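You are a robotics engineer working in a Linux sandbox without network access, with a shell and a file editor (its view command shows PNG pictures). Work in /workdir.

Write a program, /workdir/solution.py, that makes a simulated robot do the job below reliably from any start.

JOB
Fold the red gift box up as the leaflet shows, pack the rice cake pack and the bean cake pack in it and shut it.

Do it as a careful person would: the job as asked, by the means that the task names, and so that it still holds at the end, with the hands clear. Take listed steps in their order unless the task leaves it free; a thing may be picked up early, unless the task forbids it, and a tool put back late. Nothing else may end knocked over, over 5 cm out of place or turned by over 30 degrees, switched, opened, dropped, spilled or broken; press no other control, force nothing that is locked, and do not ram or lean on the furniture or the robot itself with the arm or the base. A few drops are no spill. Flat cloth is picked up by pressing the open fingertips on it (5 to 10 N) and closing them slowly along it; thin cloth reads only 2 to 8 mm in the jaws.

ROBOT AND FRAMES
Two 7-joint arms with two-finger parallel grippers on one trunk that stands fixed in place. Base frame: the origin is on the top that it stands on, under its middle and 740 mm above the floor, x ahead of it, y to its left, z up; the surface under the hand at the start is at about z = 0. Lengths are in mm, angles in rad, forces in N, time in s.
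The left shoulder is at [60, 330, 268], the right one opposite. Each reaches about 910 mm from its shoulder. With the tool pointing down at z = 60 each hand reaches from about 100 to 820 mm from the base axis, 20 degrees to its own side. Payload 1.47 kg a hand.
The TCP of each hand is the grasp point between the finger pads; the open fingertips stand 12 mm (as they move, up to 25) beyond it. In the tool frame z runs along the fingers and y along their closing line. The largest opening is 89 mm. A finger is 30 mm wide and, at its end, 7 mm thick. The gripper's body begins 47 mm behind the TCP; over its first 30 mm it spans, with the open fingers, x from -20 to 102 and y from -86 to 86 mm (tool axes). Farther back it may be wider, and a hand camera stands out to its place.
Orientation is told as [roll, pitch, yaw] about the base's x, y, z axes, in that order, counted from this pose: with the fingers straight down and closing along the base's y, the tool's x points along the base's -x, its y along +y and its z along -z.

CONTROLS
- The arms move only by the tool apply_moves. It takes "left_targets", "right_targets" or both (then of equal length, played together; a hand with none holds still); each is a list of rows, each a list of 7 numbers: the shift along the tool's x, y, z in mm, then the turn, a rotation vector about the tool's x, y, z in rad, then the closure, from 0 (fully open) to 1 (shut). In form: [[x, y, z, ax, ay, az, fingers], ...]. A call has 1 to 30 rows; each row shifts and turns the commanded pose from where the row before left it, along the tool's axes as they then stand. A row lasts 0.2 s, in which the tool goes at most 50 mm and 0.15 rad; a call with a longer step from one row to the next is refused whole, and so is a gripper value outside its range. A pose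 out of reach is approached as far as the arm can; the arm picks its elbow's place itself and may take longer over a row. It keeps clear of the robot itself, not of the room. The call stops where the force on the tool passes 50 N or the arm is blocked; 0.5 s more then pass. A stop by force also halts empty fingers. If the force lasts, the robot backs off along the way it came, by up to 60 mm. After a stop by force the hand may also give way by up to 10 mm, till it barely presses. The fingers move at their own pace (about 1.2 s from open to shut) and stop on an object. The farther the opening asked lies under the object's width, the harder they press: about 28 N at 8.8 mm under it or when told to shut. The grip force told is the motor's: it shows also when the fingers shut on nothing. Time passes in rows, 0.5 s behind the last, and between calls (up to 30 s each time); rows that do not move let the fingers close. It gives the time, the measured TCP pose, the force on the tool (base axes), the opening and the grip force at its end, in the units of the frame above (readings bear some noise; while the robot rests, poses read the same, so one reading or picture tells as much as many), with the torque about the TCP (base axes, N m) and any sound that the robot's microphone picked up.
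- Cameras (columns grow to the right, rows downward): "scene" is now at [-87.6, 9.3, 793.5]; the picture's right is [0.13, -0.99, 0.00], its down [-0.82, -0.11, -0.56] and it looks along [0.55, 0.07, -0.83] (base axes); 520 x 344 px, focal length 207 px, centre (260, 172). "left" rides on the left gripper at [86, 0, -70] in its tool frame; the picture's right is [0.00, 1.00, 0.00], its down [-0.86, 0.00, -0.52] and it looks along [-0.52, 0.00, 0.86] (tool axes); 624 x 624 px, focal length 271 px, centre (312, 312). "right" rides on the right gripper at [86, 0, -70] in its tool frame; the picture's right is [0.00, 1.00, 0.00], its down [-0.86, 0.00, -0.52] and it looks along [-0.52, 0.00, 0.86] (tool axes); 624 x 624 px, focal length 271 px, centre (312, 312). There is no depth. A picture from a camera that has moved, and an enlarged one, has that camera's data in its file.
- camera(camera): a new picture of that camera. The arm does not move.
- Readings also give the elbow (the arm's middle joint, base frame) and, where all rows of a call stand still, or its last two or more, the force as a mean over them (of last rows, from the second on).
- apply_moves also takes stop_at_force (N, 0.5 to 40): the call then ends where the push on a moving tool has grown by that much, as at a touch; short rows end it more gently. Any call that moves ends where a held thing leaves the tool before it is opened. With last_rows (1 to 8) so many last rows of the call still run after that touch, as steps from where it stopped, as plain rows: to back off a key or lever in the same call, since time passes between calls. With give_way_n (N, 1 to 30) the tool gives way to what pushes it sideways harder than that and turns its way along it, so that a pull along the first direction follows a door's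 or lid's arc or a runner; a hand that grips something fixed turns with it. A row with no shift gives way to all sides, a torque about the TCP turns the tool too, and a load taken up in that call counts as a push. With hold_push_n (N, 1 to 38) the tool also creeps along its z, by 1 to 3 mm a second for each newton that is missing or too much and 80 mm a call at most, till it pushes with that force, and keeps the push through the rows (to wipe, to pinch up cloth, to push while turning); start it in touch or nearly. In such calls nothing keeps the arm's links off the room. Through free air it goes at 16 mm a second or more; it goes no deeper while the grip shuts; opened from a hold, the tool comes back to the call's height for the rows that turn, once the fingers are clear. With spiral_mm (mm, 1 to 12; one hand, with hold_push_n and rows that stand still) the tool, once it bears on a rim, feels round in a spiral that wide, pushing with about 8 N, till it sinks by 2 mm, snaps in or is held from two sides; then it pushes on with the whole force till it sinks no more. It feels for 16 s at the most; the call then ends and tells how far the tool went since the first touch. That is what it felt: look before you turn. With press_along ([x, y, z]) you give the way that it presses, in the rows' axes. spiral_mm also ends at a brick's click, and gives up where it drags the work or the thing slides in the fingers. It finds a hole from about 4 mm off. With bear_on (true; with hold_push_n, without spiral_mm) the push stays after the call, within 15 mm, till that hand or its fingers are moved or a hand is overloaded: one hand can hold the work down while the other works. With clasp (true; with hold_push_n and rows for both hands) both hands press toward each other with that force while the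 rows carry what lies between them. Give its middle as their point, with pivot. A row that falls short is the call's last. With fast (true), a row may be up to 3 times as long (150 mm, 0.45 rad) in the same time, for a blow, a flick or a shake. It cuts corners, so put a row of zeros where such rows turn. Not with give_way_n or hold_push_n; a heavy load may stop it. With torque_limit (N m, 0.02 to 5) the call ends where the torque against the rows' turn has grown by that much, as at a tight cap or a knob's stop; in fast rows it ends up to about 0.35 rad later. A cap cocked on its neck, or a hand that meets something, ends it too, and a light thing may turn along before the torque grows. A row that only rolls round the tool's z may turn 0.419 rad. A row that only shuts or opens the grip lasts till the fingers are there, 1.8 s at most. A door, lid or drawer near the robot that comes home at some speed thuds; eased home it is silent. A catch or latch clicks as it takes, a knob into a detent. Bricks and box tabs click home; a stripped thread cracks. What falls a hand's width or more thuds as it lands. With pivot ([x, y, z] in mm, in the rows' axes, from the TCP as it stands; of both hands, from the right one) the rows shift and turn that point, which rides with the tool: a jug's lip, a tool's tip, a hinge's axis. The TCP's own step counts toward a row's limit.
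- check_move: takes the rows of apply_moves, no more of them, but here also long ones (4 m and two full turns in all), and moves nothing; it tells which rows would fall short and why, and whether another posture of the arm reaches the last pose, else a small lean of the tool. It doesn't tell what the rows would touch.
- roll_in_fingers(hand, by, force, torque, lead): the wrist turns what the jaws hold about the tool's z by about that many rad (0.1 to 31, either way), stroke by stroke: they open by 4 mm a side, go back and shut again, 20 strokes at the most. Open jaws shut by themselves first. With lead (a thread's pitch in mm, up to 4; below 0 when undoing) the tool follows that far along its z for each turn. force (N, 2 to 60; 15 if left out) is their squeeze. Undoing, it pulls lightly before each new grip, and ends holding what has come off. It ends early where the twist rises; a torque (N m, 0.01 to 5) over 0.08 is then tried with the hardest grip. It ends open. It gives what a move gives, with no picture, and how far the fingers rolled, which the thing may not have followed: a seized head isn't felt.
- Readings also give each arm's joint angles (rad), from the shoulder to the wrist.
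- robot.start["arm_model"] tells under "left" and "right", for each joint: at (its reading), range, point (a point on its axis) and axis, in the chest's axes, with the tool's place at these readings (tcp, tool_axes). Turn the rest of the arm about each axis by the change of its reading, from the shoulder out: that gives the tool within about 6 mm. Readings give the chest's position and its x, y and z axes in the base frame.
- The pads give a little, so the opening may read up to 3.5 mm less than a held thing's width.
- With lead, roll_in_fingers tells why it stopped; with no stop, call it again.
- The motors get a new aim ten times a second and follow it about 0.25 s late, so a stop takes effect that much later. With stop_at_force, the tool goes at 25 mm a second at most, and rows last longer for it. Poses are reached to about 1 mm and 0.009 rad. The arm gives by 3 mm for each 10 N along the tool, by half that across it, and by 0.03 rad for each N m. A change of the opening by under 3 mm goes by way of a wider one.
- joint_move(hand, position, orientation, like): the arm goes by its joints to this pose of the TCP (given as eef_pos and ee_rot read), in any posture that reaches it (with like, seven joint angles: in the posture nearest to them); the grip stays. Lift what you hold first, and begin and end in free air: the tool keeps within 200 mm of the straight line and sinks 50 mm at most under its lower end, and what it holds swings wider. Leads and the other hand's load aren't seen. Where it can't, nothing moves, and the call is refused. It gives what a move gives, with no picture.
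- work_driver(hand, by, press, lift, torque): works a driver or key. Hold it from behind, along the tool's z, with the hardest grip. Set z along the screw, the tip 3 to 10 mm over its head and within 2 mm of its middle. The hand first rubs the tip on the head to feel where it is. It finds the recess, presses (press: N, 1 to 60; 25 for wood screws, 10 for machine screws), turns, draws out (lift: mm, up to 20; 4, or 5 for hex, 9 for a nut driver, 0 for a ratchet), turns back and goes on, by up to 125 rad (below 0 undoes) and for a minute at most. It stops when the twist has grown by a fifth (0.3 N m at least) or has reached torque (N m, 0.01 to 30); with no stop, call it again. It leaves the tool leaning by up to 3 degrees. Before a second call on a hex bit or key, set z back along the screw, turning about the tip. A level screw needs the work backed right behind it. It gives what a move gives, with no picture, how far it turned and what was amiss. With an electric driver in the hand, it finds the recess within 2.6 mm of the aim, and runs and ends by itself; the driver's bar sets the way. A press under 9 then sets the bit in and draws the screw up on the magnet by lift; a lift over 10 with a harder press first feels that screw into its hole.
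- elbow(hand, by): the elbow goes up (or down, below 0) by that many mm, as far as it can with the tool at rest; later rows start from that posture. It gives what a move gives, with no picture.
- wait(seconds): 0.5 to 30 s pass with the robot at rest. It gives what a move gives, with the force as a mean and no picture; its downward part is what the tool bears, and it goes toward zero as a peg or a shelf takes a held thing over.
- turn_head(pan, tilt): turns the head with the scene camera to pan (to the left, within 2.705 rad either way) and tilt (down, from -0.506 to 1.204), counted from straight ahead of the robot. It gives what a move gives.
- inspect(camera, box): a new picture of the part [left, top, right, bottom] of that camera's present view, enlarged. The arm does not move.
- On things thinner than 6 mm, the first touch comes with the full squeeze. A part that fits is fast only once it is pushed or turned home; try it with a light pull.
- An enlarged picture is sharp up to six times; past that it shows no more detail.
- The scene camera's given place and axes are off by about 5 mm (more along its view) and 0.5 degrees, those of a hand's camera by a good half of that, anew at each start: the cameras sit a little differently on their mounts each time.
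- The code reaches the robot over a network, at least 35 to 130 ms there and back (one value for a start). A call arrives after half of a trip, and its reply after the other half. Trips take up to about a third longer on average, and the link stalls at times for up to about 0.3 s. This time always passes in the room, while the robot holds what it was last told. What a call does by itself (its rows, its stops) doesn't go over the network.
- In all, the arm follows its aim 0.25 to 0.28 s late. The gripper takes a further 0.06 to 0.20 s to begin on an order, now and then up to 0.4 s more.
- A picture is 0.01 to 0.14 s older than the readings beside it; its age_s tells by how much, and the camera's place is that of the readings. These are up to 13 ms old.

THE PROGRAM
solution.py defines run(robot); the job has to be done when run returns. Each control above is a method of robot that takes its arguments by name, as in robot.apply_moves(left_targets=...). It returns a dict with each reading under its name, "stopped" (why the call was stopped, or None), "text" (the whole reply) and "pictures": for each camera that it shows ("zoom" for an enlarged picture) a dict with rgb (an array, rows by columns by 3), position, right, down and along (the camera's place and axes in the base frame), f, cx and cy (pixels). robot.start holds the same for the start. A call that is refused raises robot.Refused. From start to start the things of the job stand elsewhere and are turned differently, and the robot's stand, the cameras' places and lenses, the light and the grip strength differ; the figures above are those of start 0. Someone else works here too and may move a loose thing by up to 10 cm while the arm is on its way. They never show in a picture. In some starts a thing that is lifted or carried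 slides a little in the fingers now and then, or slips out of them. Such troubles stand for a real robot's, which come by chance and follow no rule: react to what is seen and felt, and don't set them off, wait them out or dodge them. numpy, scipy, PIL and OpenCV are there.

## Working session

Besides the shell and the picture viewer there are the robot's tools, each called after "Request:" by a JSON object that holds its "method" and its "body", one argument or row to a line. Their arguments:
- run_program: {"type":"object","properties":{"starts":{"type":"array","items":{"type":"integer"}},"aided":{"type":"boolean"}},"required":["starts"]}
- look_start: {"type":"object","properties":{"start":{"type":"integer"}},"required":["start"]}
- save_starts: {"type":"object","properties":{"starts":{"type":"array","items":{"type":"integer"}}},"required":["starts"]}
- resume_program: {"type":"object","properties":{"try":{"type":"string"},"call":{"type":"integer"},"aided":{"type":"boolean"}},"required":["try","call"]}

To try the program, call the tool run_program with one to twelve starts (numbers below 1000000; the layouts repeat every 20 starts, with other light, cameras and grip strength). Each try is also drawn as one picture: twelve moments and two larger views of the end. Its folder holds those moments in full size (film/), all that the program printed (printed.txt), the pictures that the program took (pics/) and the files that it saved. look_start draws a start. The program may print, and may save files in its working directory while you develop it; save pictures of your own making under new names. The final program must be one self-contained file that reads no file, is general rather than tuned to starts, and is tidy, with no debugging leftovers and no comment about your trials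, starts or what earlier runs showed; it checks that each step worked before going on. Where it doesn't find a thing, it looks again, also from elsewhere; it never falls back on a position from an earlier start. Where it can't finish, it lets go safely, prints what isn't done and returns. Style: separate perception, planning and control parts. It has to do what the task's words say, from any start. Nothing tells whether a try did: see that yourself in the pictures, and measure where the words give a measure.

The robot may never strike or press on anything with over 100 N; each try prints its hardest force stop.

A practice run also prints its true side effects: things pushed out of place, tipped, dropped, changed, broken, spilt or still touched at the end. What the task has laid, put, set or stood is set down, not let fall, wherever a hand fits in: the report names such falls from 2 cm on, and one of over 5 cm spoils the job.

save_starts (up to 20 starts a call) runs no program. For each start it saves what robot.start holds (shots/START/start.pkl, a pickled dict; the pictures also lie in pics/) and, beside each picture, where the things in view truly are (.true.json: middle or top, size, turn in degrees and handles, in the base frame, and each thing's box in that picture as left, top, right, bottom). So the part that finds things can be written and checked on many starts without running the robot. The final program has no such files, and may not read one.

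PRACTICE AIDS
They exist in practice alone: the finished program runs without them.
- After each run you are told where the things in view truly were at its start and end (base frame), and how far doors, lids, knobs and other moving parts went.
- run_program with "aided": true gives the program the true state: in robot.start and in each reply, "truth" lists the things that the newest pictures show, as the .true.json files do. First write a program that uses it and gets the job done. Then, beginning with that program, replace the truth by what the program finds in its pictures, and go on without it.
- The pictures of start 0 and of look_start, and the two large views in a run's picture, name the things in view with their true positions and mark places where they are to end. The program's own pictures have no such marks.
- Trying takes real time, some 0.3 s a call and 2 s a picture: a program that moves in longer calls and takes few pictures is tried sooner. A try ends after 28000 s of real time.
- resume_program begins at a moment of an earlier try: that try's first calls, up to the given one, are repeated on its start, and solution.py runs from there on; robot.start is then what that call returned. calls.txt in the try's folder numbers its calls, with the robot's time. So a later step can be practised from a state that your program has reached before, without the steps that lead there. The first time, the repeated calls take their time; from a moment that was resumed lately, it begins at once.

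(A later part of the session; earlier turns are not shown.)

Request:
{"method": "run_program", "body": {
  "starts": [94,88,91,95,86,93,96,99,81,85,92,114]
}}

```text
start 94: the program ran to its end; ended at 777 s after 607 calls; force stops 0; side effects: none; picture: runs/063_start94/film.png
truly, at the start (base frame, mm): red gift box middle [429.0, -56.0, 2.0], turned 53.0 degrees; rice cake pack middle [738.0, -263.0, 17.0], turned -141.0 degrees; red gift box inside top [427.0, -55.0, 3.0], turned 53.0 degrees; bean cake pack middle [801.0, -340.0, 17.0], turned -141.0 degrees; red gift box right side middle [500.0, 37.0, 2.0], turned to -0.0 degrees (shut 90.0, open 0.0); red gift box right back ear middle [428.0, 92.0, 2.0], turned to 0.0 degrees (shut 90.0, open 0.0); red gift box back wall middle [354.0, 2.0, 2.0], turned to -0.0 degrees (shut 90.0, open 0.0); leaflet middle [222.0, -256.0, 133.0], turned 133.0 degrees; red gift box right front ear middle [572.0, -18.0, 2.0], turned to -0.0 degrees (shut 90.0, open 0.0); red gift box right lid wing middle [343.0, 141.0, 2.0], turned to 0.0 degrees (shut 90.0, open 0.0); red gift box front wall middle [504.0, -113.0, 2.0], turned to -0.0 degrees (shut 90.0, open 0.0); red gift box lid middle [283.0, 57.0, 2.0], turned to -0.0 degrees (shut 90.0, open 0.0); red gift box wall top middle [531.0, -134.0, 2.0], turned to -0.0 degrees (shut 90.0, open 0.0); red gift box left front ear middle [429.0, -203.0, 2.0], turned to -0.0 degrees (shut 90.0, open 0.0); red gift box left side middle [358.0, -149.0, 2.0], turned to -0.0 degrees (shut 90.0, open 0.0); red gift box inner wall middle [557.0, -154.0, 2.0], turned to -0.0 degrees (shut 90.0, open 0.0)
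truly, at the end (base frame, mm): red gift box middle [418.0, 18.0, 2.0], turned 65.0 degrees; red gift box left lid wing middle [379.0, -53.0, 40.0], turned to 93.9 degrees (shut 90.0, open 0.0); red gift box right lid wing middle [448.0, 93.0, 40.0], turned to 93.5 degrees (shut 90.0, open 0.0); red gift box left side middle [380.0, -60.0, 32.0], turned to 89.3 degrees (shut 90.0, open 0.0); red gift box right side middle [455.0, 97.0, 32.0], turned to 89.5 degrees (shut 90.0, open 0.0); red gift box wall top middle [473.0, -8.0, 63.0], turned to 87.1 degrees (shut 90.0, open 0.0); red gift box lid middle [411.0, 21.0, 62.0], turned to 92.4 degrees (shut 90.0, open 0.0); leaflet middle [234.0, -246.0, 133.0], turned 131.0 degrees; red gift box left back ear middle [338.0, -7.0, 32.0], turned to 89.5 degrees (shut 90.0, open 0.0); red gift box lid flap middle [465.0, -4.0, 36.0], turned to 87.5 degrees (shut 90.0, open 0.0); red gift box inner wall middle [469.0, -6.0, 33.0], turned to 92.2 degrees (shut 90.0, open 0.0); red gift box front wall middle [476.0, -9.0, 32.0], turned to 89.5 degrees (shut 90.0, open 0.0); red gift box back wall middle [359.0, 46.0, 32.0], turned to 88.0 degrees (shut 90.0, open 0.0)
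truly, parts that move: red gift box right side turns from 90 (shut) to 0 (open) degrees: -0 at the start, -0 to 136.1 on the way, 89.5 at the end; red gift box right back ear turns from 90 (shut) to 0 (open) degrees: 0 at the start, -3.3 to 160.4 on the way, 89.5 at the end; red gift box back wall turns from 90 (shut) to 0 (open) degrees: -0 at the start, -0.3 to 90.4 on the way, 88 at the end; red gift box right front ear turns from 90 (shut) to 0 (open) degrees: -0 at the start, -3.3 to 159.1 on the way, 89.6 at the end; red gift box right lid wing turns from 90 (shut) to 0 (open) degrees: 0 at the start, 0 to 163.4 on the way, 93.5 at the end; red gift box front wall turns from 90 (shut) to 0 (open) degrees: -0 at the start, -0 to 91.3 on the way, 89.5 at the end; red gift box lid turns from 90 (shut) to 0 (open) degrees: -0 at the start, -0.1 to 92.4 on the way, 92.4 at the end; red gift box wall top turns from 90 (shut) to 0 (open) degrees: -0 at the start, -0 to 89.3 on the way, 87.1 at the end
The box is folded, packed and shut.

start 88: the program ran to its end; ended at 745 s after 590 calls; force stops 0; side effects: none; picture: runs/063_start88/film.png
truly, at the start (base frame, mm): red gift box middle [408.0, 144.0, 2.0], turned 99.0 degrees; rice cake pack middle [788.0, 95.0, 17.0], turned -113.0 degrees; red gift box inside top [407.0, 144.0, 3.0], turned 99.0 degrees; bean cake pack middle [880.0, 55.0, 17.0], turned -113.0 degrees; leaflet middle [365.0, -127.0, 133.0], turned -173.0 degrees; red gift box right front ear middle [479.0, 274.0, 2.0], turned to -0.0 degrees (shut 90.0, open 0.0); red gift box right side middle [390.0, 260.0, 2.0], turned to -0.0 degrees (shut 90.0, open 0.0); red gift box left side middle [427.0, 29.0, 2.0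], turned to -0.0 degrees (shut 90.0, open 0.0); red gift box left front ear middle [516.0, 43.0, 2.0], turned to -0.0 degrees (shut 90.0, open 0.0); red gift box left back ear middle [338.0, 15.0, 2.0], turned to 0.0 degrees (shut 90.0, open 0.0); red gift box right back ear middle [301.0, 246.0, 2.0], turned to 0.0 degrees (shut 90.0, open 0.0); red gift box front wall middle [502.0, 160.0, 2.0], turned to -0.0 degrees (shut 90.0, open 0.0); red gift box wall top middle [535.0, 165.0, 2.0], turned to -0.0 degrees (shut 90.0, open 0.0); red gift box inner wall middle [568.0, 170.0, 2.0], turned to -0.0 degrees (shut 90.0, open 0.0); red gift box back wall middle [315.0, 129.0, 2.0], turned to -0.0 degrees (shut 90.0, open 0.0); red gift box left lid wing middle [240.0, 12.0, 2.0], turned to 0.0 degrees (shut 90.0, open 0.0)
truly, at the end (base frame, mm): red gift box middle [422.0, 163.0, 2.0], turned 91.0 degrees; red gift box left lid wing middle [419.0, 82.0, 40.0], turned to 92.4 degrees (shut 90.0, open 0.0); red gift box right lid wing middle [417.0, 244.0, 40.0], turned to 93.8 degrees (shut 90.0, open 0.0); red gift box left side middle [423.0, 76.0, 32.0], turned to 89.4 degrees (shut 90.0, open 0.0); red gift box right side middle [421.0, 250.0, 32.0], turned to 89.7 degrees (shut 90.0, open 0.0); red gift box left front ear middle [484.0, 106.0, 32.0], turned to 89.6 degrees (shut 90.0, open 0.0); leaflet middle [365.0, -127.0, 133.0], turned -173.0 degrees; red gift box wall top middle [483.0, 164.0, 63.0], turned to 87.6 degrees (shut 90.0, open 0.0); red gift box lid middle [415.0, 163.0, 62.0], turned to 92.7 degrees (shut 90.0, open 0.0); red gift box left back ear middle [362.0, 105.0, 32.0], turned to 89.5 degrees (shut 90.0, open 0.0); red gift box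 lid flap middle [475.0, 164.0, 35.0], turned to 87.1 degrees (shut 90.0, open 0.0); red gift box inner wall middle [479.0, 164.0, 33.0], turned to 91.7 degrees (shut 90.0, open 0.0); red gift box front wall middle [487.0, 164.0, 32.0], turned to 89.5 degrees (shut 90.0, open 0.0); red gift box back wall middle [357.0, 162.0, 32.0], turned to 88.0 degrees (shut 90.0, open 0.0); bamboo board middle [834.0, 75.0, 6.0], turned -113.0 degrees
truly, parts that move: red gift box right front ear turns from 90 (shut) to 0 (open) degrees: -0 at the start, -3.7 to 158.9 on the way, 89.6 at the end; red gift box right side turns from 90 (shut) to 0 (open) degrees: -0 at the start, -0 to 136.5 on the way, 89.7 at the end; red gift box left side turns from 90 (shut) to 0 (open) degrees: -0 at the start, -0 to 136.6 on the way, 89.4 at the end; red gift box left front ear turns from 90 (shut) to 0 (open) degrees: -0 at the start, -3.8 to 156.3 on the way, 89.6 at the end; red gift box left back ear turns from 90 (shut) to 0 (open) degrees: 0 at the start, -3.8 to 157.7 on the way, 89.5 at the end; red gift box right back ear turns from 90 (shut) to 0 (open) degrees: 0 at the start, -3.7 to 160.5 on the way, 89.5 at the end; red gift box front wall turns from 90 (shut) to 0 (open) degrees: -0 at the start, -0 to 90.7 on the way, 89.5 at the end; red gift box wall top turns from 90 (shut) to 0 (open) degrees: -0 at the start, -0 to 90.1 on the way, 87.6 at the end
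The box is folded, packed and shut.

start 91: the program ran to its end; ended at 692 s after 573 calls; force stops 0; side effects: none; picture: runs/063_start91/film.png
truly, at the start (base frame, mm): red gift box middle [304.0, 175.0, 2.0], turned 103.0 degrees; rice cake pack middle [700.0, 120.0, 17.0], turned 135.0 degrees; red gift box inside top [302.0, 175.0, 3.0], turned 103.0 degrees; bean cake pack middle [628.0, 50.0, 17.0], turned 135.0 degrees; leaflet middle [283.0, -122.0, 133.0], turned 174.0 degrees; red gift box left side middle [330.0, 61.0, 2.0], turned to -0.0 degrees (shut 90.0, open 0.0); red gift box left front ear middle [418.0, 82.0, 2.0], turned to -0.0 degrees (shut 90.0, open 0.0); red gift box left back ear middle [242.0, 41.0, 2.0], turned to 0.0 degrees (shut 90.0, open 0.0); red gift box left lid wing middle [145.0, 32.0, 2.0], turned to 0.0 degrees (shut 90.0, open 0.0); red gift box front wall middle [396.0, 197.0, 2.0], turned to -0.0 degrees (shut 90.0, open 0.0); red gift box wall top middle [429.0, 204.0, 2.0], turned to -0.0 degrees (shut 90.0, open 0.0); red gift box back wall middle [212.0, 154.0, 2.0], turned to -0.0 degrees (shut 90.0, open 0.0); red gift box inner wall middle [462.0, 212.0, 2.0], turned to -0.0 degrees (shut 90.0, open 0.0); bamboo board middle [664.0, 85.0, 6.0], turned 135.0 degrees
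truly, at the end (base frame, mm): red gift box middle [445.0, 149.0, 2.0], turned 84.0 degrees; red gift box left lid wing middle [431.0, 70.0, 41.0], turned to 93.8 degrees (shut 90.0, open 0.0); red gift box right lid wing middle [450.0, 230.0, 41.0], turned to 93.7 degrees (shut 90.0, open 0.0); red gift box left side middle [435.0, 63.0, 32.0], turned to 89.3 degrees (shut 90.0, open 0.0); red gift box right side middle [454.0, 236.0, 32.0], turned to 89.7 degrees (shut 90.0, open 0.0); red gift box left front ear middle [499.0, 85.0, 32.0], turned to 89.6 degrees (shut 90.0, open 0.0); red gift box wall top middle [505.0, 143.0, 63.0], turned to 88.5 degrees (shut 90.0, open 0.0); red gift box lid middle [438.0, 150.0, 63.0], turned to 92.0 degrees (shut 90.0, open 0.0); red gift box left back ear middle [378.0, 99.0, 32.0], turned to 89.5 degrees (shut 90.0, open 0.0); red gift box lid flap middle [497.0, 143.0, 37.0], turned to 87.8 degrees (shut 90.0, open 0.0); red gift box inner wall middle [501.0, 143.0, 33.0], turned to 90.9 degrees (shut 90.0, open 0.0); red gift box front wall middle [509.0, 142.0, 32.0], turned to 89.5 degrees (shut 90.0, open 0.0); leaflet middle [283.0, -122.0, 133.0], turned 174.0 degrees; red gift box back wall middle [380.0, 157.0, 32.0], turned to 87.9 degrees (shut 90.0, open 0.0); bamboo board middle [664.0, 85.0, 6.0], turned 135.0 degrees; racket charging dock middle [840.0, -230.0, 301.0], turned -90.0 degrees
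truly, parts that move: red gift box left side turns from 90 (shut) to 0 (open) degrees: -0 at the start, -0 to 136.6 on the way, 89.3 at the end; red gift box left front ear turns from 90 (shut) to 0 (open) degrees: -0 at the start, -3.9 to 156 on the way, 89.6 at the end; red gift box left back ear turns from 90 (shut) to 0 (open) degrees: 0 at the start, -3.9 to 158 on the way, 89.5 at the end; red gift box left lid wing turns from 90 (shut) to 0 (open) degrees: 0 at the start, 0 to 164.2 on the way, 93.8 at the end; red gift box front wall turns from 90 (shut) to 0 (open) degrees: -0 at the start, -0 to 90.9 on the way, 89.5 at the end; red gift box wall top turns from 90 (shut) to 0 (open) degrees: -0 at the start, -0 to 90.3 on the way, 88.5 at the end; red gift box back wall turns from 90 (shut) to 0 (open) degrees: -0 at the start, -1 to 89 on the way, 87.9 at the end; red gift box inner wall turns from 90 (shut) to 0 (open) degrees: -0 at the start, -0 to 116.6 on the way, 90.9 at the end
The box is folded, packed and shut.

start 95: the program ran to its end; ended at 726 s after 578 calls; force stops 0; side effects: none; picture: runs/063_start95/film.png
truly, at the start (base frame, mm): red gift box middle [362.0, 175.0, 2.0], turned 90.0 degrees; rice cake pack middle [830.0, 100.0, 17.0], turned 131.0 degrees; red gift box inside top [360.0, 175.0, 3.0], turned 90.0 degrees; bean cake pack middle [755.0, 34.0, 17.0], turned 131.0 degrees; red gift box right front ear middle [452.0, 292.0, 2.0], turned to -0.0 degrees (shut 90.0, open 0.0); red gift box right side middle [361.0, 292.0, 2.0], turned to -0.0 degrees (shut 90.0, open 0.0); red gift box front wall middle [456.0, 175.0, 2.0], turned to -0.0 degrees (shut 90.0, open 0.0); red gift box wall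 top middle [490.0, 175.0, 2.0], turned to -0.0 degrees (shut 90.0, open 0.0); red gift box right back ear middle [271.0, 292.0, 2.0], turned to 0.0 degrees (shut 90.0, open 0.0); red gift box inner wall middle [524.0, 175.0, 2.0], turned to -0.0 degrees (shut 90.0, open 0.0); red gift box back wall middle [267.0, 175.0, 2.0], turned to -0.0 degrees (shut 90.0, open 0.0); red gift box left front ear middle [452.0, 58.0, 2.0], turned to -0.0 degrees (shut 90.0, open 0.0); red gift box right lid wing middle [174.0, 279.0, 2.0], turned to 0.0 degrees (shut 90.0, open 0.0); red gift box left side middle [362.0, 58.0, 2.0], turned to -0.0 degrees (shut 90.0, open 0.0); red gift box lid middle [177.0, 175.0, 2.0], turned to -0.0 degrees (shut 90.0, open 0.0); red gift box left back ear middle [272.0, 58.0, 2.0], turned to 0.0 degrees (shut 90.0, open 0.0)
truly, at the end (base frame, mm): red gift box middle [449.0, 182.0, 2.0], turned 91.0 degrees; red gift box left lid wing middle [446.0, 101.0, 39.0], turned to 91.8 degrees (shut 90.0, open 0.0); red gift box right lid wing middle [444.0, 262.0, 39.0], turned to 96.6 degrees (shut 90.0, open 0.0); red gift box left side middle [450.0, 96.0, 32.0], turned to 89.5 degrees (shut 90.0, open 0.0); red gift box right side middle [448.0, 268.0, 32.0], turned to 91.1 degrees (shut 90.0, open 0.0); red gift box left front ear middle [511.0, 126.0, 32.0], turned to 89.6 degrees (shut 90.0, open 0.0); red gift box wall top middle [510.0, 183.0, 63.0], turned to 87.6 degrees (shut 90.0, open 0.0); red gift box lid middle [442.0, 182.0, 61.0], turned to 93.5 degrees (shut 90.0, open 0.0); leaflet middle [344.0, -85.0, 133.0], turned 176.0 degrees; red gift box left back ear middle [389.0, 124.0, 32.0], turned to 89.5 degrees (shut 90.0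, open 0.0); red gift box lid flap middle [502.0, 183.0, 33.0], turned to 86.4 degrees (shut 90.0, open 0.0); red gift box inner wall middle [507.0, 183.0, 33.0], turned to 91.7 degrees (shut 90.0, open 0.0); red gift box front wall middle [514.0, 183.0, 32.0], turned to 89.6 degrees (shut 90.0, open 0.0); red gift box back wall middle [384.0, 182.0, 32.0], turned to 88.0 degrees (shut 90.0, open 0.0); bamboo board middle [792.0, 67.0, 6.0], turned 131.0 degrees
truly, parts that move: red gift box right front ear turns from 90 (shut) to 0 (open) degrees: -0 at the start, -4.6 to 159.6 on the way, 89.6 at the end; red gift box right side turns from 90 (shut) to 0 (open) degrees: -0 at the start, -0 to 137 on the way, 91.1 at the end; red gift box front wall turns from 90 (shut) to 0 (open) degrees: -0 at the start, -0 to 91.1 on the way, 89.6 at the end; red gift box wall top turns from 90 (shut) to 0 (open) degrees: -0 at the start, -0 to 90 on the way, 87.6 at the end; red gift box right back ear turns from 90 (shut) to 0 (open) degrees: 0 at the start, -4.5 to 159.3 on the way, 89.5 at the end; red gift box inner wall turns from 90 (shut) to 0 (open) degrees: -0 at the start, -0 to 118.4 on the way, 91.7 at the end; red gift box back wall turns from 90 (shut) to 0 (open) degrees: -0 at the start, -1 to 90.4 on the way, 88 at the end; red gift box left front ear turns from 90 (shut) to 0 (open) degrees: -0 at the start, -3.6 to 158.6 on the way, 89.6 at the end
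The box is folded, packed and shut.

start 86: the program ran to its end; ended at 700 s after 572 calls; force stops 0; side effects: none; picture: runs/063_start86/film.png
truly, at the start (base frame, mm): red gift box middle [427.0, 239.0, 2.0], turned 113.0 degrees; rice cake pack middle [820.0, 59.0, 17.0], turned 12.0 degrees; red gift box inside top [425.0, 239.0, 3.0], turned 113.0 degrees; bean cake pack middle [800.0, 157.0, 17.0], turned 12.0 degrees; leaflet middle [371.0, -128.0, 133.0], turned 172.0 degrees; red gift box left back ear middle [390.0, 96.0, 2.0], turned to 0.0 degrees (shut 90.0, open 0.0); red gift box left lid wing middle [295.0, 70.0, 2.0], turned to 0.0 degrees (shut 90.0, open 0.0); red gift box right front ear middle [463.0, 382.0, 2.0], turned to -0.0 degrees (shut 90.0, open 0.0); red gift box left side middle [473.0, 132.0, 2.0], turned to -0.0 degrees (shut 90.0, open 0.0); red gift box right side middle [380.0, 347.0, 2.0], turned to -0.0 degrees (shut 90.0, open 0.0); red gift box lid middle [257.0, 167.0, 2.0], turned to -0.0 degrees (shut 90.0, open 0.0); red gift box wall top middle [545.0, 290.0, 2.0], turned to 0.0 degrees (shut 90.0, open 0.0); red gift box front wall middle [514.0, 277.0, 2.0], turned to -0.0 degrees (shut 90.0, open 0.0); red gift box inner wall middle [576.0, 303.0, 2.0], turned to 0.0 degrees (shut 90.0, open 0.0); red gift box back wall middle [339.0, 202.0, 2.0], turned to -0.0 degrees (shut 90.0, open 0.0); red gift box left front ear middle [555.0, 167.0, 2.0], turned to -0.0 degrees (shut 90.0, open 0.0)
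truly, at the end (base frame, mm): red gift box middle [441.0, 154.0, 2.0], turned 86.0 degrees; red gift box left lid wing middle [430.0, 74.0, 39.0], turned to 93.6 degrees (shut 90.0, open 0.0); red gift box right lid wing middle [442.0, 235.0, 39.0], turned to 93.8 degrees (shut 90.0, open 0.0); red gift box left side middle [434.0, 68.0, 32.0], turned to 89.5 degrees (shut 90.0, open 0.0); red gift box right side middle [447.0, 241.0, 32.0], turned to 90.1 degrees (shut 90.0, open 0.0); leaflet middle [371.0, -128.0, 133.0], turned 172.0 degrees; red gift box left front ear middle [497.0, 93.0, 32.0], turned to 89.6 degrees (shut 90.0, open 0.0); red gift box wall top middle [502.0, 150.0, 63.0], turned to 87.8 degrees (shut 90.0, open 0.0); red gift box lid middle [434.0, 155.0, 61.0], turned to 93.6 degrees (shut 90.0, open 0.0); red gift box left back ear middle [376.0, 102.0, 32.0], turned to 89.5 degrees (shut 90.0, open 0.0); red gift box lid flap middle [493.0, 150.0, 33.0], turned to 86.3 degrees (shut 90.0, open 0.0); red gift box inner wall middle [498.0, 150.0, 33.0], turned to 91.5 degrees (shut 90.0, open 0.0); red gift box front wall middle [505.0, 150.0, 32.0], turned to 89.5 degrees (shut 90.0, open 0.0); red gift box back wall middle [376.0, 159.0, 32.0], turned to 88.0 degrees (shut 90.0, open 0.0); bamboo board middle [810.0, 108.0, 6.0], turned 12.0 degrees
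truly, parts that move: red gift box left back ear turns from 90 (shut) to 0 (open) degrees: 0 at the start, -3.2 to 158.3 on the way, 89.5 at the end; red gift box left lid wing turns from 90 (shut) to 0 (open) degrees: 0 at the start, 0 to 164.2 on the way, 93.6 at the end; red gift box right front ear turns from 90 (shut) to 0 (open) degrees: -0 at the start, -5.9 to 159.6 on the way, 89.6 at the end; red gift box left side turns from 90 (shut) to 0 (open) degrees: -0 at the start, -0 to 136.2 on the way, 89.5 at the end; red gift box right side turns from 90 (shut) to 0 (open) degrees: -0 at the start, -0 to 137.7 on the way, 90.1 at the end; red gift box lid turns from 90 (shut) to 0 (open) degrees: -0 at the start, -0.1 to 93.6 on the way, 93.6 at the end; red gift box wall top turns from 90 (shut) to 0 (open) degrees: 0 at the start, 0 to 90 on the way, 87.8 at the end; red gift box front wall turns from 90 (shut) to 0 (open) degrees: -0 at the start, -0 to 91 on the way, 89.5 at the end
The box is folded, packed and shut.

start 93: the simulator could not run this start; take another

start 96: the program ran to its end; ended at 746 s after 590 calls; force stops 0; side effects: none; picture: runs/063_start96/film.png
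truly, at the start (base frame, mm): red gift box middle [293.0, 151.0, 2.0], turned 82.0 degrees; rice cake pack middle [643.0, 46.0, 17.0], turned 3.0 degrees; red gift box inside top [291.0, 151.0, 3.0], turned 82.0 degrees; bean cake pack middle [638.0, 146.0, 17.0], turned 3.0 degrees; leaflet middle [315.0, -101.0, 133.0], turned 178.0 degrees; red gift box left front ear middle [366.0, 22.0, 2.0], turned to -0.0 degrees (shut 90.0, open 0.0); red gift box left side middle [276.0, 35.0, 2.0], turned to -0.0 degrees (shut 90.0, open 0.0); red gift box right front ear middle [399.0, 254.0, 2.0], turned to -0.0 degrees (shut 90.0, open 0.0); red gift box wall top middle [420.0, 133.0, 2.0], turned to -0.0 degrees (shut 90.0, open 0.0); red gift box front wall middle [387.0, 138.0, 2.0], turned to -0.0 degrees (shut 90.0, open 0.0); red gift box inner wall middle [453.0, 128.0, 2.0], turned to -0.0 degrees (shut 90.0, open 0.0); red gift box left back ear middle [187.0, 48.0, 2.0], turned to 0.0 degrees (shut 90.0, open 0.0); red gift box right side middle [309.0, 267.0, 2.0], turned to -0.0 degrees (shut 90.0, open 0.0); red gift box back wall middle [199.0, 164.0, 2.0], turned to -0.0 degrees (shut 90.0, open 0.0); bamboo board middle [640.0, 96.0, 6.0], turned 3.0 degrees; red gift box right back ear middle [220.0, 279.0, 2.0], turned to 0.0 degrees (shut 90.0, open 0.0)
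truly, at the end (base frame, mm): red gift box middle [440.0, 186.0, 2.0], turned 93.0 degrees; red gift box left lid wing middle [440.0, 105.0, 39.0], turned to 94.3 degrees (shut 90.0, open 0.0); red gift box right lid wing middle [432.0, 266.0, 39.0], turned to 93.6 degrees (shut 90.0, open 0.0); red gift box left side middle [445.0, 99.0, 32.0], turned to 89.5 degrees (shut 90.0, open 0.0); red gift box right side middle [436.0, 272.0, 32.0], turned to 89.6 degrees (shut 90.0, open 0.0); red gift box left front ear middle [504.0, 131.0, 32.0], turned to 89.6 degrees (shut 90.0, open 0.0); red gift box wall top middle [501.0, 189.0, 63.0], turned to 88.4 degrees (shut 90.0, open 0.0); red gift box lid middle [433.0, 185.0, 61.0], turned to 93.5 degrees (shut 90.0, open 0.0); red gift box left back ear middle [382.0, 125.0, 32.0], turned to 89.5 degrees (shut 90.0, open 0.0); red gift box lid flap middle [493.0, 188.0, 34.0], turned to 86.4 degrees (shut 90.0, open 0.0); red gift box inner wall middle [497.0, 188.0, 33.0], turned to 90.9 degrees (shut 90.0, open 0.0); red gift box front wall middle [505.0, 189.0, 32.0], turned to 89.5 degrees (shut 90.0, open 0.0); leaflet middle [315.0, -101.0, 133.0], turned 178.0 degrees; red gift box back wall middle [375.0, 182.0, 32.0], turned to 88.0 degrees (shut 90.0, open 0.0); bamboo board middle [641.0, 96.0, 6.0], turned 2.0 degrees; racket charging dock middle [840.0, -230.0, 301.0], turned -90.0 degrees
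truly, parts that move: red gift box left front ear turns from 90 (shut) to 0 (open) degrees: -0 at the start, -2 to 156.7 on the way, 89.6 at the end; red gift box left side turns from 90 (shut) to 0 (open) degrees: -0 at the start, -0 to 135.4 on the way, 89.5 at the end; red gift box right front ear turns from 90 (shut) to 0 (open) degrees: -0 at the start, -5.1 to 158.8 on the way, 89.6 at the end; red gift box wall top turns from 90 (shut) to 0 (open) degrees: -0 at the start, -0 to 90.4 on the way, 88.4 at the end; red gift box front wall turns from 90 (shut) to 0 (open) degrees: -0 at the start, -0 to 91 on the way, 89.5 at the end; red gift box inner wall turns from 90 (shut) to 0 (open) degrees: -0 at the start, -0 to 118.3 on the way, 90.9 at the end; red gift box left back ear turns from 90 (shut) to 0 (open) degrees: 0 at the start, -2 to 156.5 on the way, 89.5 at the end; red gift box right side turns from 90 (shut) to 0 (open) degrees: -0 at the start, -0 to 137.3 on the way, 89.6 at the end
The box is folded, packed and shut.

start 99: the program ran to its end; ended at 847 s after 659 calls; force stops 1, the hardest at 50 N; side effects: none; picture: runs/063_start99/film.png
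truly, at the start (base frame, mm): red gift box middle [472.0, 248.0, 2.0], turned 92.0 degrees; rice cake pack middle [766.0, 24.0, 17.0], turned 154.0 degrees; red gift box inside top [470.0, 248.0, 3.0], turned 92.0 degrees; bean cake pack middle [722.0, -65.0, 17.0], turned 154.0 degrees; red gift box back wall middle [377.0, 245.0, 2.0], turned to -0.0 degrees (shut 90.0, open 0.0); red gift box lid middle [288.0, 242.0, 2.0], turned to -0.0 degrees (shut 90.0, open 0.0); red gift box right back ear middle [378.0, 362.0, 2.0], turned to 0.0 degrees (shut 90.0, open 0.0); red gift box left back ear middle [385.0, 128.0, 2.0], turned to 0.0 degrees (shut 90.0, open 0.0); red gift box right side middle [468.0, 365.0, 2.0], turned to -0.0 degrees (shut 90.0, open 0.0); red gift box right lid wing middle [282.0, 346.0, 2.0], turned to 0.0 degrees (shut 90.0, open 0.0); red gift box left lid wing middle [288.0, 138.0, 2.0], turned to 0.0 degrees (shut 90.0, open 0.0); red gift box left side middle [475.0, 130.0, 2.0], turned to -0.0 degrees (shut 90.0, open 0.0); red gift box front wall middle [567.0, 250.0, 2.0], turned to -0.0 degrees (shut 90.0, open 0.0); red gift box lid flap middle [203.0, 240.0, 2.0], turned to -0.0 degrees (shut 90.0, open 0.0); red gift box right front ear middle [559.0, 367.0, 2.0], turned to -0.0 degrees (shut 90.0, open 0.0); red gift box wall top middle [600.0, 251.0, 2.0], turned to 0.0 degrees (shut 90.0, open 0.0)
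truly, at the end (base frame, mm): red gift box middle [415.0, 194.0, 2.0], turned 97.0 degrees; red gift box left lid wing middle [421.0, 114.0, 41.0], turned to 92.9 degrees (shut 90.0, open 0.0); red gift box right lid wing middle [402.0, 274.0, 41.0], turned to 93.3 degrees (shut 90.0, open 0.0); red gift box left side middle [426.0, 108.0, 32.0], turned to 89.3 degrees (shut 90.0, open 0.0); red gift box right side middle [405.0, 281.0, 32.0], turned to 89.5 degrees (shut 90.0, open 0.0); leaflet middle [366.0, -73.0, 133.0], turned -173.0 degrees; red gift box left front ear middle [483.0, 145.0, 32.0], turned to 89.6 degrees (shut 90.0, open 0.0); red gift box wall top middle [476.0, 202.0, 63.0], turned to 87.7 degrees (shut 90.0, open 0.0); red gift box lid middle [408.0, 194.0, 63.0], turned to 91.9 degrees (shut 90.0, open 0.0); red gift box left back ear middle [362.0, 130.0, 32.0], turned to 89.5 degrees (shut 90.0, open 0.0); red gift box lid flap middle [468.0, 201.0, 37.0], turned to 87.9 degrees (shut 90.0, open 0.0); red gift box inner wall middle [472.0, 201.0, 33.0], turned to 91.6 degrees (shut 90.0, open 0.0); red gift box front wall middle [479.0, 202.0, 32.0], turned to 89.5 degrees (shut 90.0, open 0.0); red gift box back wall middle [351.0, 187.0, 32.0], turned to 87.9 degrees (shut 90.0, open 0.0); bamboo board middle [744.0, -21.0, 6.0], turned 154.0 degrees
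truly, parts that move: red gift box back wall turns from 90 (shut) to 0 (open) degrees: -0 at the start, -0.9 to 90.4 on the way, 87.9 at the end; red gift box lid turns from 90 (shut) to 0 (open) degrees: -0 at the start, -0.1 to 91.9 on the way, 91.9 at the end; red gift box right back ear turns from 90 (shut) to 0 (open) degrees: 0 at the start, -4.8 to 162.8 on the way, 89.5 at the end; red gift box left back ear turns from 90 (shut) to 0 (open) degrees: 0 at the start, -3.8 to 158.7 on the way, 89.5 at the end; red gift box right side turns from 90 (shut) to 0 (open) degrees: -0 at the start, -0 to 137.2 on the way, 89.5 at the end; red gift box right lid wing turns from 90 (shut) to 0 (open) degrees: 0 at the start, 0 to 162.9 on the way, 93.3 at the end; red gift box left lid wing turns from 90 (shut) to 0 (open) degrees: 0 at the start, 0 to 162.9 on the way, 92.9 at the end; red gift box left side turns from 90 (shut) to 0 (open) degrees: -0 at the start, -0 to 136.6 on the way, 89.3 at the end
The box is folded, packed and shut.

start 81: the program ran to its end; ended at 660 s after 554 calls; force stops 0; side effects: none; picture: runs/063_start81/film.png
truly, at the start (base frame, mm): red gift box middle [294.0, 168.0, 2.0], turned 95.0 degrees; rice cake pack middle [631.0, 221.0, 17.0], turned -56.0 degrees; red gift box inside top [292.0, 168.0, 3.0], turned 95.0 degrees; bean cake pack middle [713.0, 278.0, 17.0], turned -56.0 degrees; leaflet middle [283.0, -90.0, 133.0], turned -174.0 degrees; red gift box left front ear middle [394.0, 60.0, 2.0], turned to -0.0 degrees (shut 90.0, open 0.0); red gift box right front ear middle [373.0, 293.0, 2.0], turned to -0.0 degrees (shut 90.0, open 0.0); red gift box left side middle [304.0, 52.0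, 2.0], turned to -0.0 degrees (shut 90.0, open 0.0); red gift box inner wall middle [455.0, 183.0, 2.0], turned to -0.0 degrees (shut 90.0, open 0.0); red gift box wall top middle [422.0, 180.0, 2.0], turned to -0.0 degrees (shut 90.0, open 0.0); red gift box right side middle [284.0, 285.0, 2.0], turned to -0.0 degrees (shut 90.0, open 0.0); red gift box front wall middle [388.0, 177.0, 2.0], turned to -0.0 degrees (shut 90.0, open 0.0); red gift box left back ear middle [215.0, 44.0, 2.0], turned to 0.0 degrees (shut 90.0, open 0.0); red gift box right back ear middle [194.0, 277.0, 2.0], turned to 0.0 degrees (shut 90.0, open 0.0); bamboo board middle [672.0, 249.0, 6.0], turned -56.0 degrees; red gift box back wall middle [200.0, 160.0, 2.0], turned to -0.0 degrees (shut 90.0, open 0.0)
truly, at the end (base frame, mm): red gift box middle [418.0, 188.0, 2.0], turned 96.0 degrees; red gift box left lid wing middle [422.0, 107.0, 38.0], turned to 93.6 degrees (shut 90.0, open 0.0); red gift box right lid wing middle [405.0, 268.0, 38.0], turned to 93.1 degrees (shut 90.0, open 0.0); red gift box left side middle [428.0, 102.0, 32.0], turned to 89.6 degrees (shut 90.0, open 0.0); red gift box right side middle [409.0, 274.0, 32.0], turned to 89.7 degrees (shut 90.0, open 0.0); red gift box left front ear middle [485.0, 137.0, 32.0], turned to 89.6 degrees (shut 90.0, open 0.0); red gift box wall top middle [479.0, 194.0, 63.0], turned to 88.1 degrees (shut 90.0, open 0.0); red gift box lid middle [411.0, 187.0, 60.0], turned to 93.9 degrees (shut 90.0, open 0.0); red gift box left back ear middle [364.0, 125.0, 32.0], turned to 89.5 degrees (shut 90.0, open 0.0); red gift box lid flap middle [471.0, 194.0, 33.0], turned to 85.9 degrees (shut 90.0, open 0.0); red gift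 box inner wall middle [475.0, 194.0, 33.0], turned to 91.3 degrees (shut 90.0, open 0.0); red gift box front wall middle [482.0, 195.0, 32.0], turned to 89.5 degrees (shut 90.0, open 0.0); red gift box back wall middle [354.0, 181.0, 32.0], turned to 88.0 degrees (shut 90.0, open 0.0); leaflet middle [283.0, -90.0, 133.0], turned -174.0 degrees; bamboo board middle [672.0, 249.0, 6.0], turned -56.0 degrees
truly, parts that move: red gift box left front ear turns from 90 (shut) to 0 (open) degrees: -0 at the start, -3.9 to 155.9 on the way, 89.6 at the end; red gift box right front ear turns from 90 (shut) to 0 (open) degrees: -0 at the start, -5.7 to 161.5 on the way, 89.6 at the end; red gift box left side turns from 90 (shut) to 0 (open) degrees: -0 at the start, -0 to 136.6 on the way, 89.6 at the end; red gift box inner wall turns from 90 (shut) to 0 (open) degrees: -0 at the start, -0 to 118.7 on the way, 91.3 at the end; red gift box wall top turns from 90 (shut) to 0 (open) degrees: -0 at the start, -0 to 90.3 on the way, 88.1 at the end; red gift box right side turns from 90 (shut) to 0 (open) degrees: -0 at the start, -0 to 137.6 on the way, 89.7 at the end; red gift box front wall turns from 90 (shut) to 0 (open) degrees: -0 at the start, -0 to 90.9 on the way, 89.5 at the end; red gift box left back ear turns from 90 (shut) to 0 (open) degrees: 0 at the start, -3.9 to 156.4 on the way, 89.5 at the end
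The box is folded, packed and shut.

start 85: the program ran to its end; ended at 699 s after 553 calls; force stops 0; side effects: none; picture: runs/063_start85/film.png
truly, at the start (base frame, mm): red gift box middle [302.0, 170.0, 2.0], turned 107.0 degrees; rice cake pack middle [665.0, 110.0, 17.0], turned -27.0 degrees; red gift box inside top [300.0, 169.0, 3.0], turned 107.0 degrees; bean cake pack middle [710.0, 199.0, 17.0], turned -27.0 degrees; leaflet middle [309.0, -106.0, 133.0], turned -165.0 degrees; red gift box left front ear middle [422.0, 85.0, 2.0], turned to -0.0 degrees (shut 90.0, open 0.0); red gift box left side middle [336.0, 58.0, 2.0], turned to -0.0 degrees (shut 90.0, open 0.0); red gift box front wall middle [392.0, 198.0, 2.0], turned to -0.0 degrees (shut 90.0, open 0.0); red gift box wall top middle [425.0, 208.0, 2.0], turned to -0.0 degrees (shut 90.0, open 0.0); red gift box inner wall middle [456.0, 218.0, 2.0], turned to -0.0 degrees (shut 90.0, open 0.0); red gift box right front ear middle [353.0, 308.0, 2.0], turned to -0.0 degrees (shut 90.0, open 0.0); red gift box left back ear middle [250.0, 31.0, 2.0], turned to 0.0 degrees (shut 90.0, open 0.0); bamboo board middle [688.0, 154.0, 6.0], turned -27.0 degrees; red gift box right side middle [267.0, 281.0, 2.0], turned to -0.0 degrees (shut 90.0, open 0.0); red gift box back wall middle [211.0, 141.0, 2.0], turned to -0.0 degrees (shut 90.0, open 0.0); red gift box left lid wing middle [154.0, 15.0, 2.0], turned to 0.0 degrees (shut 90.0, open 0.0)
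truly, at the end (base frame, mm): red gift box middle [410.0, 161.0, 2.0], turned 90.0 degrees; red gift box left lid wing middle [405.0, 80.0, 39.0], turned to 91.9 degrees (shut 90.0, open 0.0); red gift box right lid wing middle [406.0, 242.0, 39.0], turned to 93.8 degrees (shut 90.0, open 0.0); red gift box left side middle [410.0, 75.0, 32.0], turned to 89.5 degrees (shut 90.0, open 0.0); red gift box right side middle [410.0, 248.0, 32.0], turned to 89.7 degrees (shut 90.0, open 0.0); red gift box left front ear middle [471.0, 104.0, 32.0], turned to 89.6 degrees (shut 90.0, open 0.0); red gift box wall top middle [471.0, 161.0, 63.0], turned to 87.8 degrees (shut 90.0, open 0.0); red gift box lid middle [403.0, 161.0, 61.0], turned to 93.3 degrees (shut 90.0, open 0.0); leaflet middle [309.0, -106.0, 133.0], turned -165.0 degrees; red gift box left back ear middle [349.0, 104.0, 32.0], turned to 89.5 degrees (shut 90.0, open 0.0); red gift box lid flap middle [463.0, 161.0, 34.0], turned to 86.6 degrees (shut 90.0, open 0.0); red gift box inner wall middle [467.0, 161.0, 33.0], turned to 91.5 degrees (shut 90.0, open 0.0); red gift box front wall middle [474.0, 161.0, 32.0], turned to 89.5 degrees (shut 90.0, open 0.0); red gift box back wall middle [345.0, 162.0, 32.0], turned to 88.0 degrees (shut 90.0, open 0.0); bamboo board middle [688.0, 154.0, 6.0], turned -27.0 degrees
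truly, parts that move: red gift box left front ear turns from 90 (shut) to 0 (open) degrees: -0 at the start, -4.1 to 155.5 on the way, 89.6 at the end; red gift box left side turns from 90 (shut) to 0 (open) degrees: -0 at the start, -0 to 136.8 on the way, 89.5 at the end; red gift box front wall turns from 90 (shut) to 0 (open) degrees: -0 at the start, -0 to 91 on the way, 89.5 at the end; red gift box wall top turns from 90 (shut) to 0 (open) degrees: -0 at the start, -0 to 90 on the way, 87.8 at the end; red gift box inner wall turns from 90 (shut) to 0 (open) degrees: -0 at the start, -0 to 123.4 on the way, 91.5 at the end; red gift box right front ear turns from 90 (shut) to 0 (open) degrees: -0 at the start, -4.3 to 160.4 on the way, 89.6 at the end; red gift box left back ear turns from 90 (shut) to 0 (open) degrees: 0 at the start, -4.1 to 158.6 on the way, 89.5 at the end; red gift box right side turns from 90 (shut) to 0 (open) degrees: -0 at the start, -0 to 136.8 on the way, 89.7 at the end
The box is folded, packed and shut.

start 92: the program ran to its end; ended at 677 s after 555 calls; force stops 0; side effects: none; picture: runs/063_start92/film.png
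truly, at the start (base frame, mm): red gift box middle [319.0, 161.0, 2.0], turned 70.0 degrees; rice cake pack middle [735.0, 51.0, 17.0], turned 152.0 degrees; red gift box inside top [317.0, 162.0, 3.0], turned 70.0 degrees; bean cake pack middle [688.0, -38.0, 17.0], turned 152.0 degrees; leaflet middle [319.0, -104.0, 133.0], turned 179.0 degrees; red gift box left front ear middle [363.0, 20.0, 2.0], turned to -0.0 degrees (shut 90.0, open 0.0); red gift box inner wall middle [471.0, 106.0, 2.0], turned to -0.0 degrees (shut 90.0, open 0.0); red gift box wall top middle [439.0, 117.0, 2.0], turned to -0.0 degrees (shut 90.0, open 0.0); red gift box front wall middle [408.0, 129.0, 2.0], turned to -0.0 degrees (shut 90.0, open 0.0); red gift box left side middle [278.0, 51.0, 2.0], turned to -0.0 degrees (shut 90.0, open 0.0); bamboo board middle [712.0, 7.0, 6.0], turned 152.0 degrees; red gift box left back ear middle [194.0, 82.0, 2.0], turned to 0.0 degrees (shut 90.0, open 0.0); red gift box right front ear middle [443.0, 240.0, 2.0], turned to -0.0 degrees (shut 90.0, open 0.0); red gift box back wall middle [230.0, 194.0, 2.0], turned to -0.0 degrees (shut 90.0, open 0.0)
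truly, at the end (base frame, mm): red gift box middle [453.0, 176.0, 2.0], turned 89.0 degrees; red gift box left lid wing middle [447.0, 95.0, 40.0], turned to 93.4 degrees (shut 90.0, open 0.0); red gift box right lid wing middle [450.0, 256.0, 40.0], turned to 94.4 degrees (shut 90.0, open 0.0); red gift box left side middle [451.0, 89.0, 32.0], turned to 89.4 degrees (shut 90.0, open 0.0); red gift box right side middle [455.0, 262.0, 32.0], turned to 89.7 degrees (shut 90.0, open 0.0); red gift box left front ear middle [512.0, 117.0, 32.0], turned to 89.6 degrees (shut 90.0, open 0.0); red gift box wall top middle [514.0, 174.0, 63.0], turned to 88.5 degrees (shut 90.0, open 0.0); red gift box lid middle [446.0, 176.0, 62.0], turned to 92.5 degrees (shut 90.0, open 0.0); red gift box left back ear middle [390.0, 120.0, 32.0], turned to 89.5 degrees (shut 90.0, open 0.0); red gift box lid flap middle [505.0, 174.0, 36.0], turned to 87.3 degrees (shut 90.0, open 0.0); red gift box inner wall middle [510.0, 174.0, 33.0], turned to 90.8 degrees (shut 90.0, open 0.0); red gift box front wall middle [517.0, 174.0, 32.0], turned to 89.5 degrees (shut 90.0, open 0.0); leaflet middle [319.0, -104.0, 133.0], turned 179.0 degrees; red gift box back wall middle [388.0, 177.0, 32.0], turned to 88.0 degrees (shut 90.0, open 0.0); bamboo board middle [712.0, 7.0, 6.0], turned 152.0 degrees
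truly, parts that move: red gift box left front ear turns from 90 (shut) to 0 (open) degrees: -0 at the start, -4.8 to 156.5 on the way, 89.6 at the end; red gift box inner wall turns from 90 (shut) to 0 (open) degrees: -0 at the start, -0 to 121.1 on the way, 90.8 at the end; red gift box wall top turns from 90 (shut) to 0 (open) degrees: -0 at the start, -0 to 90.3 on the way, 88.5 at the end; red gift box front wall turns from 90 (shut) to 0 (open) degrees: -0 at the start, -0 to 91.4 on the way, 89.5 at the end; red gift box left side turns from 90 (shut) to 0 (open) degrees: -0 at the start, -0 to 137.1 on the way, 89.4 at the end; red gift box left back ear turns from 90 (shut) to 0 (open) degrees: 0 at the start, -4.8 to 157.3 on the way, 89.5 at the end; red gift box right front ear turns from 90 (shut) to 0 (open) degrees: -0 at the start, -7 to 160.6 on the way, 89.6 at the end; red gift box back wall turns from 90 (shut) to 0 (open) degrees: -0 at the start, -1.1 to 90.4 on the way, 88 at the end
The box is folded, packed and shut.

start 114: the program ran to its end; ended at 743 s after 608 calls; force stops 0; side effects: none; picture: runs/063_start114/film.png
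truly, at the start (base frame, mm): red gift box middle [429.0, -56.0, 2.0], turned 53.0 degrees; rice cake pack middle [738.0, -263.0, 17.0], turned -141.0 degrees; red gift box inside top [427.0, -55.0, 3.0], turned 53.0 degrees; bean cake pack middle [801.0, -340.0, 17.0], turned -141.0 degrees; leaflet middle [222.0, -256.0, 133.0], turned 133.0 degrees; red gift box left front ear middle [429.0, -203.0, 2.0], turned to -0.0 degrees (shut 90.0, open 0.0); red gift box right back ear middle [428.0, 92.0, 2.0], turned to 0.0 degrees (shut 90.0, open 0.0); red gift box right lid wing middle [343.0, 141.0, 2.0], turned to 0.0 degrees (shut 90.0, open 0.0); red gift box left side middle [358.0, -149.0, 2.0], turned to -0.0 degrees (shut 90.0, open 0.0); red gift box back wall middle [354.0, 2.0, 2.0], turned to -0.0 degrees (shut 90.0, open 0.0); red gift box lid middle [283.0, 57.0, 2.0], turned to -0.0 degrees (shut 90.0, open 0.0); red gift box inner wall middle [557.0, -154.0, 2.0], turned to -0.0 degrees (shut 90.0, open 0.0); red gift box wall top middle [531.0, -134.0, 2.0], turned to -0.0 degrees (shut 90.0, open 0.0); red gift box right side middle [500.0, 37.0, 2.0], turned to -0.0 degrees (shut 90.0, open 0.0); red gift box front wall middle [504.0, -113.0, 2.0], turned to -0.0 degrees (shut 90.0, open 0.0); red gift box lid flap middle [215.0, 108.0, 2.0], turned to -0.0 degrees (shut 90.0, open 0.0)
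truly, at the end (base frame, mm): red gift box middle [414.0, 16.0, 2.0], turned 64.0 degrees; red gift box left lid wing middle [376.0, -56.0, 40.0], turned to 92.8 degrees (shut 90.0, open 0.0); red gift box right lid wing middle [445.0, 90.0, 41.0], turned to 94.6 degrees (shut 90.0, open 0.0); red gift box left side middle [377.0, -63.0, 32.0], turned to 89.3 degrees (shut 90.0, open 0.0); red gift box right side middle [452.0, 94.0, 32.0], turned to 89.7 degrees (shut 90.0, open 0.0); red gift box wall top middle [469.0, -11.0, 63.0], turned to 86.7 degrees (shut 90.0, open 0.0); red gift box lid middle [408.0, 19.0, 62.0], turned to 92.1 degrees (shut 90.0, open 0.0); leaflet middle [235.0, -247.0, 133.0], turned 131.0 degrees; red gift box left back ear middle [335.0, -10.0, 32.0], turned to 89.5 degrees (shut 90.0, open 0.0); red gift box lid flap middle [462.0, -7.0, 36.0], turned to 87.7 degrees (shut 90.0, open 0.0); red gift box inner wall middle [466.0, -9.0, 33.0], turned to 92.6 degrees (shut 90.0, open 0.0); red gift box front wall middle [472.0, -12.0, 32.0], turned to 89.6 degrees (shut 90.0, open 0.0); red gift box back wall middle [356.0, 44.0, 32.0], turned to 87.9 degrees (shut 90.0, open 0.0)
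truly, parts that move: red gift box left front ear turns from 90 (shut) to 0 (open) degrees: -0 at the start, -4.2 to 156.1 on the way, 89.6 at the end; red gift box right back ear turns from 90 (shut) to 0 (open) degrees: 0 at the start, -4.5 to 161.5 on the way, 89.5 at the end; red gift box right lid wing turns from 90 (shut) to 0 (open) degrees: 0 at the start, 0 to 165.1 on the way, 94.6 at the end; red gift box left side turns from 90 (shut) to 0 (open) degrees: -0 at the start, -0 to 136.8 on the way, 89.3 at the end; red gift box back wall turns from 90 (shut) to 0 (open) degrees: -0 at the start, -0.1 to 90.4 on the way, 87.9 at the end; red gift box lid turns from 90 (shut) to 0 (open) degrees: -0 at the start, -0.1 to 92.2 on the way, 92.1 at the end; red gift box inner wall turns from 90 (shut) to 0 (open) degrees: -0 at the start, -0 to 120.5 on the way, 92.6 at the end; red gift box wall top turns from 90 (shut) to 0 (open) degrees: -0 at the start, -0 to 89.5 on the way, 86.7 at the end
The box is folded, packed and shut.
```

```bash
cd /workdir && cp solution.py old/solution_063.py && cp -r src old/src_063; head -5 runs/063_start99/calls.txt; grep -n -i -E "stop|force" runs/063_start99/calls.txt | cut -c1-200 | head -20; ls runs/063_start99 runs/063_start99/pics | head -20
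```

```text
1 3.7 s joint_move
2 5.8 s apply_moves
3 7.0 s apply_moves
4 10.5 s joint_move
5 12.5 s apply_moves
runs/063_start99:
calls.txt
film
film.png
pics
printed.txt
solution.py

runs/063_start99/pics:
000_left.json
000_left.png
000_right.json
000_right.png
000_scene.json
000_scene.png
008_scene.json
008_scene.png
009_zoom.json
009_zoom.png
010_zoom.json
```

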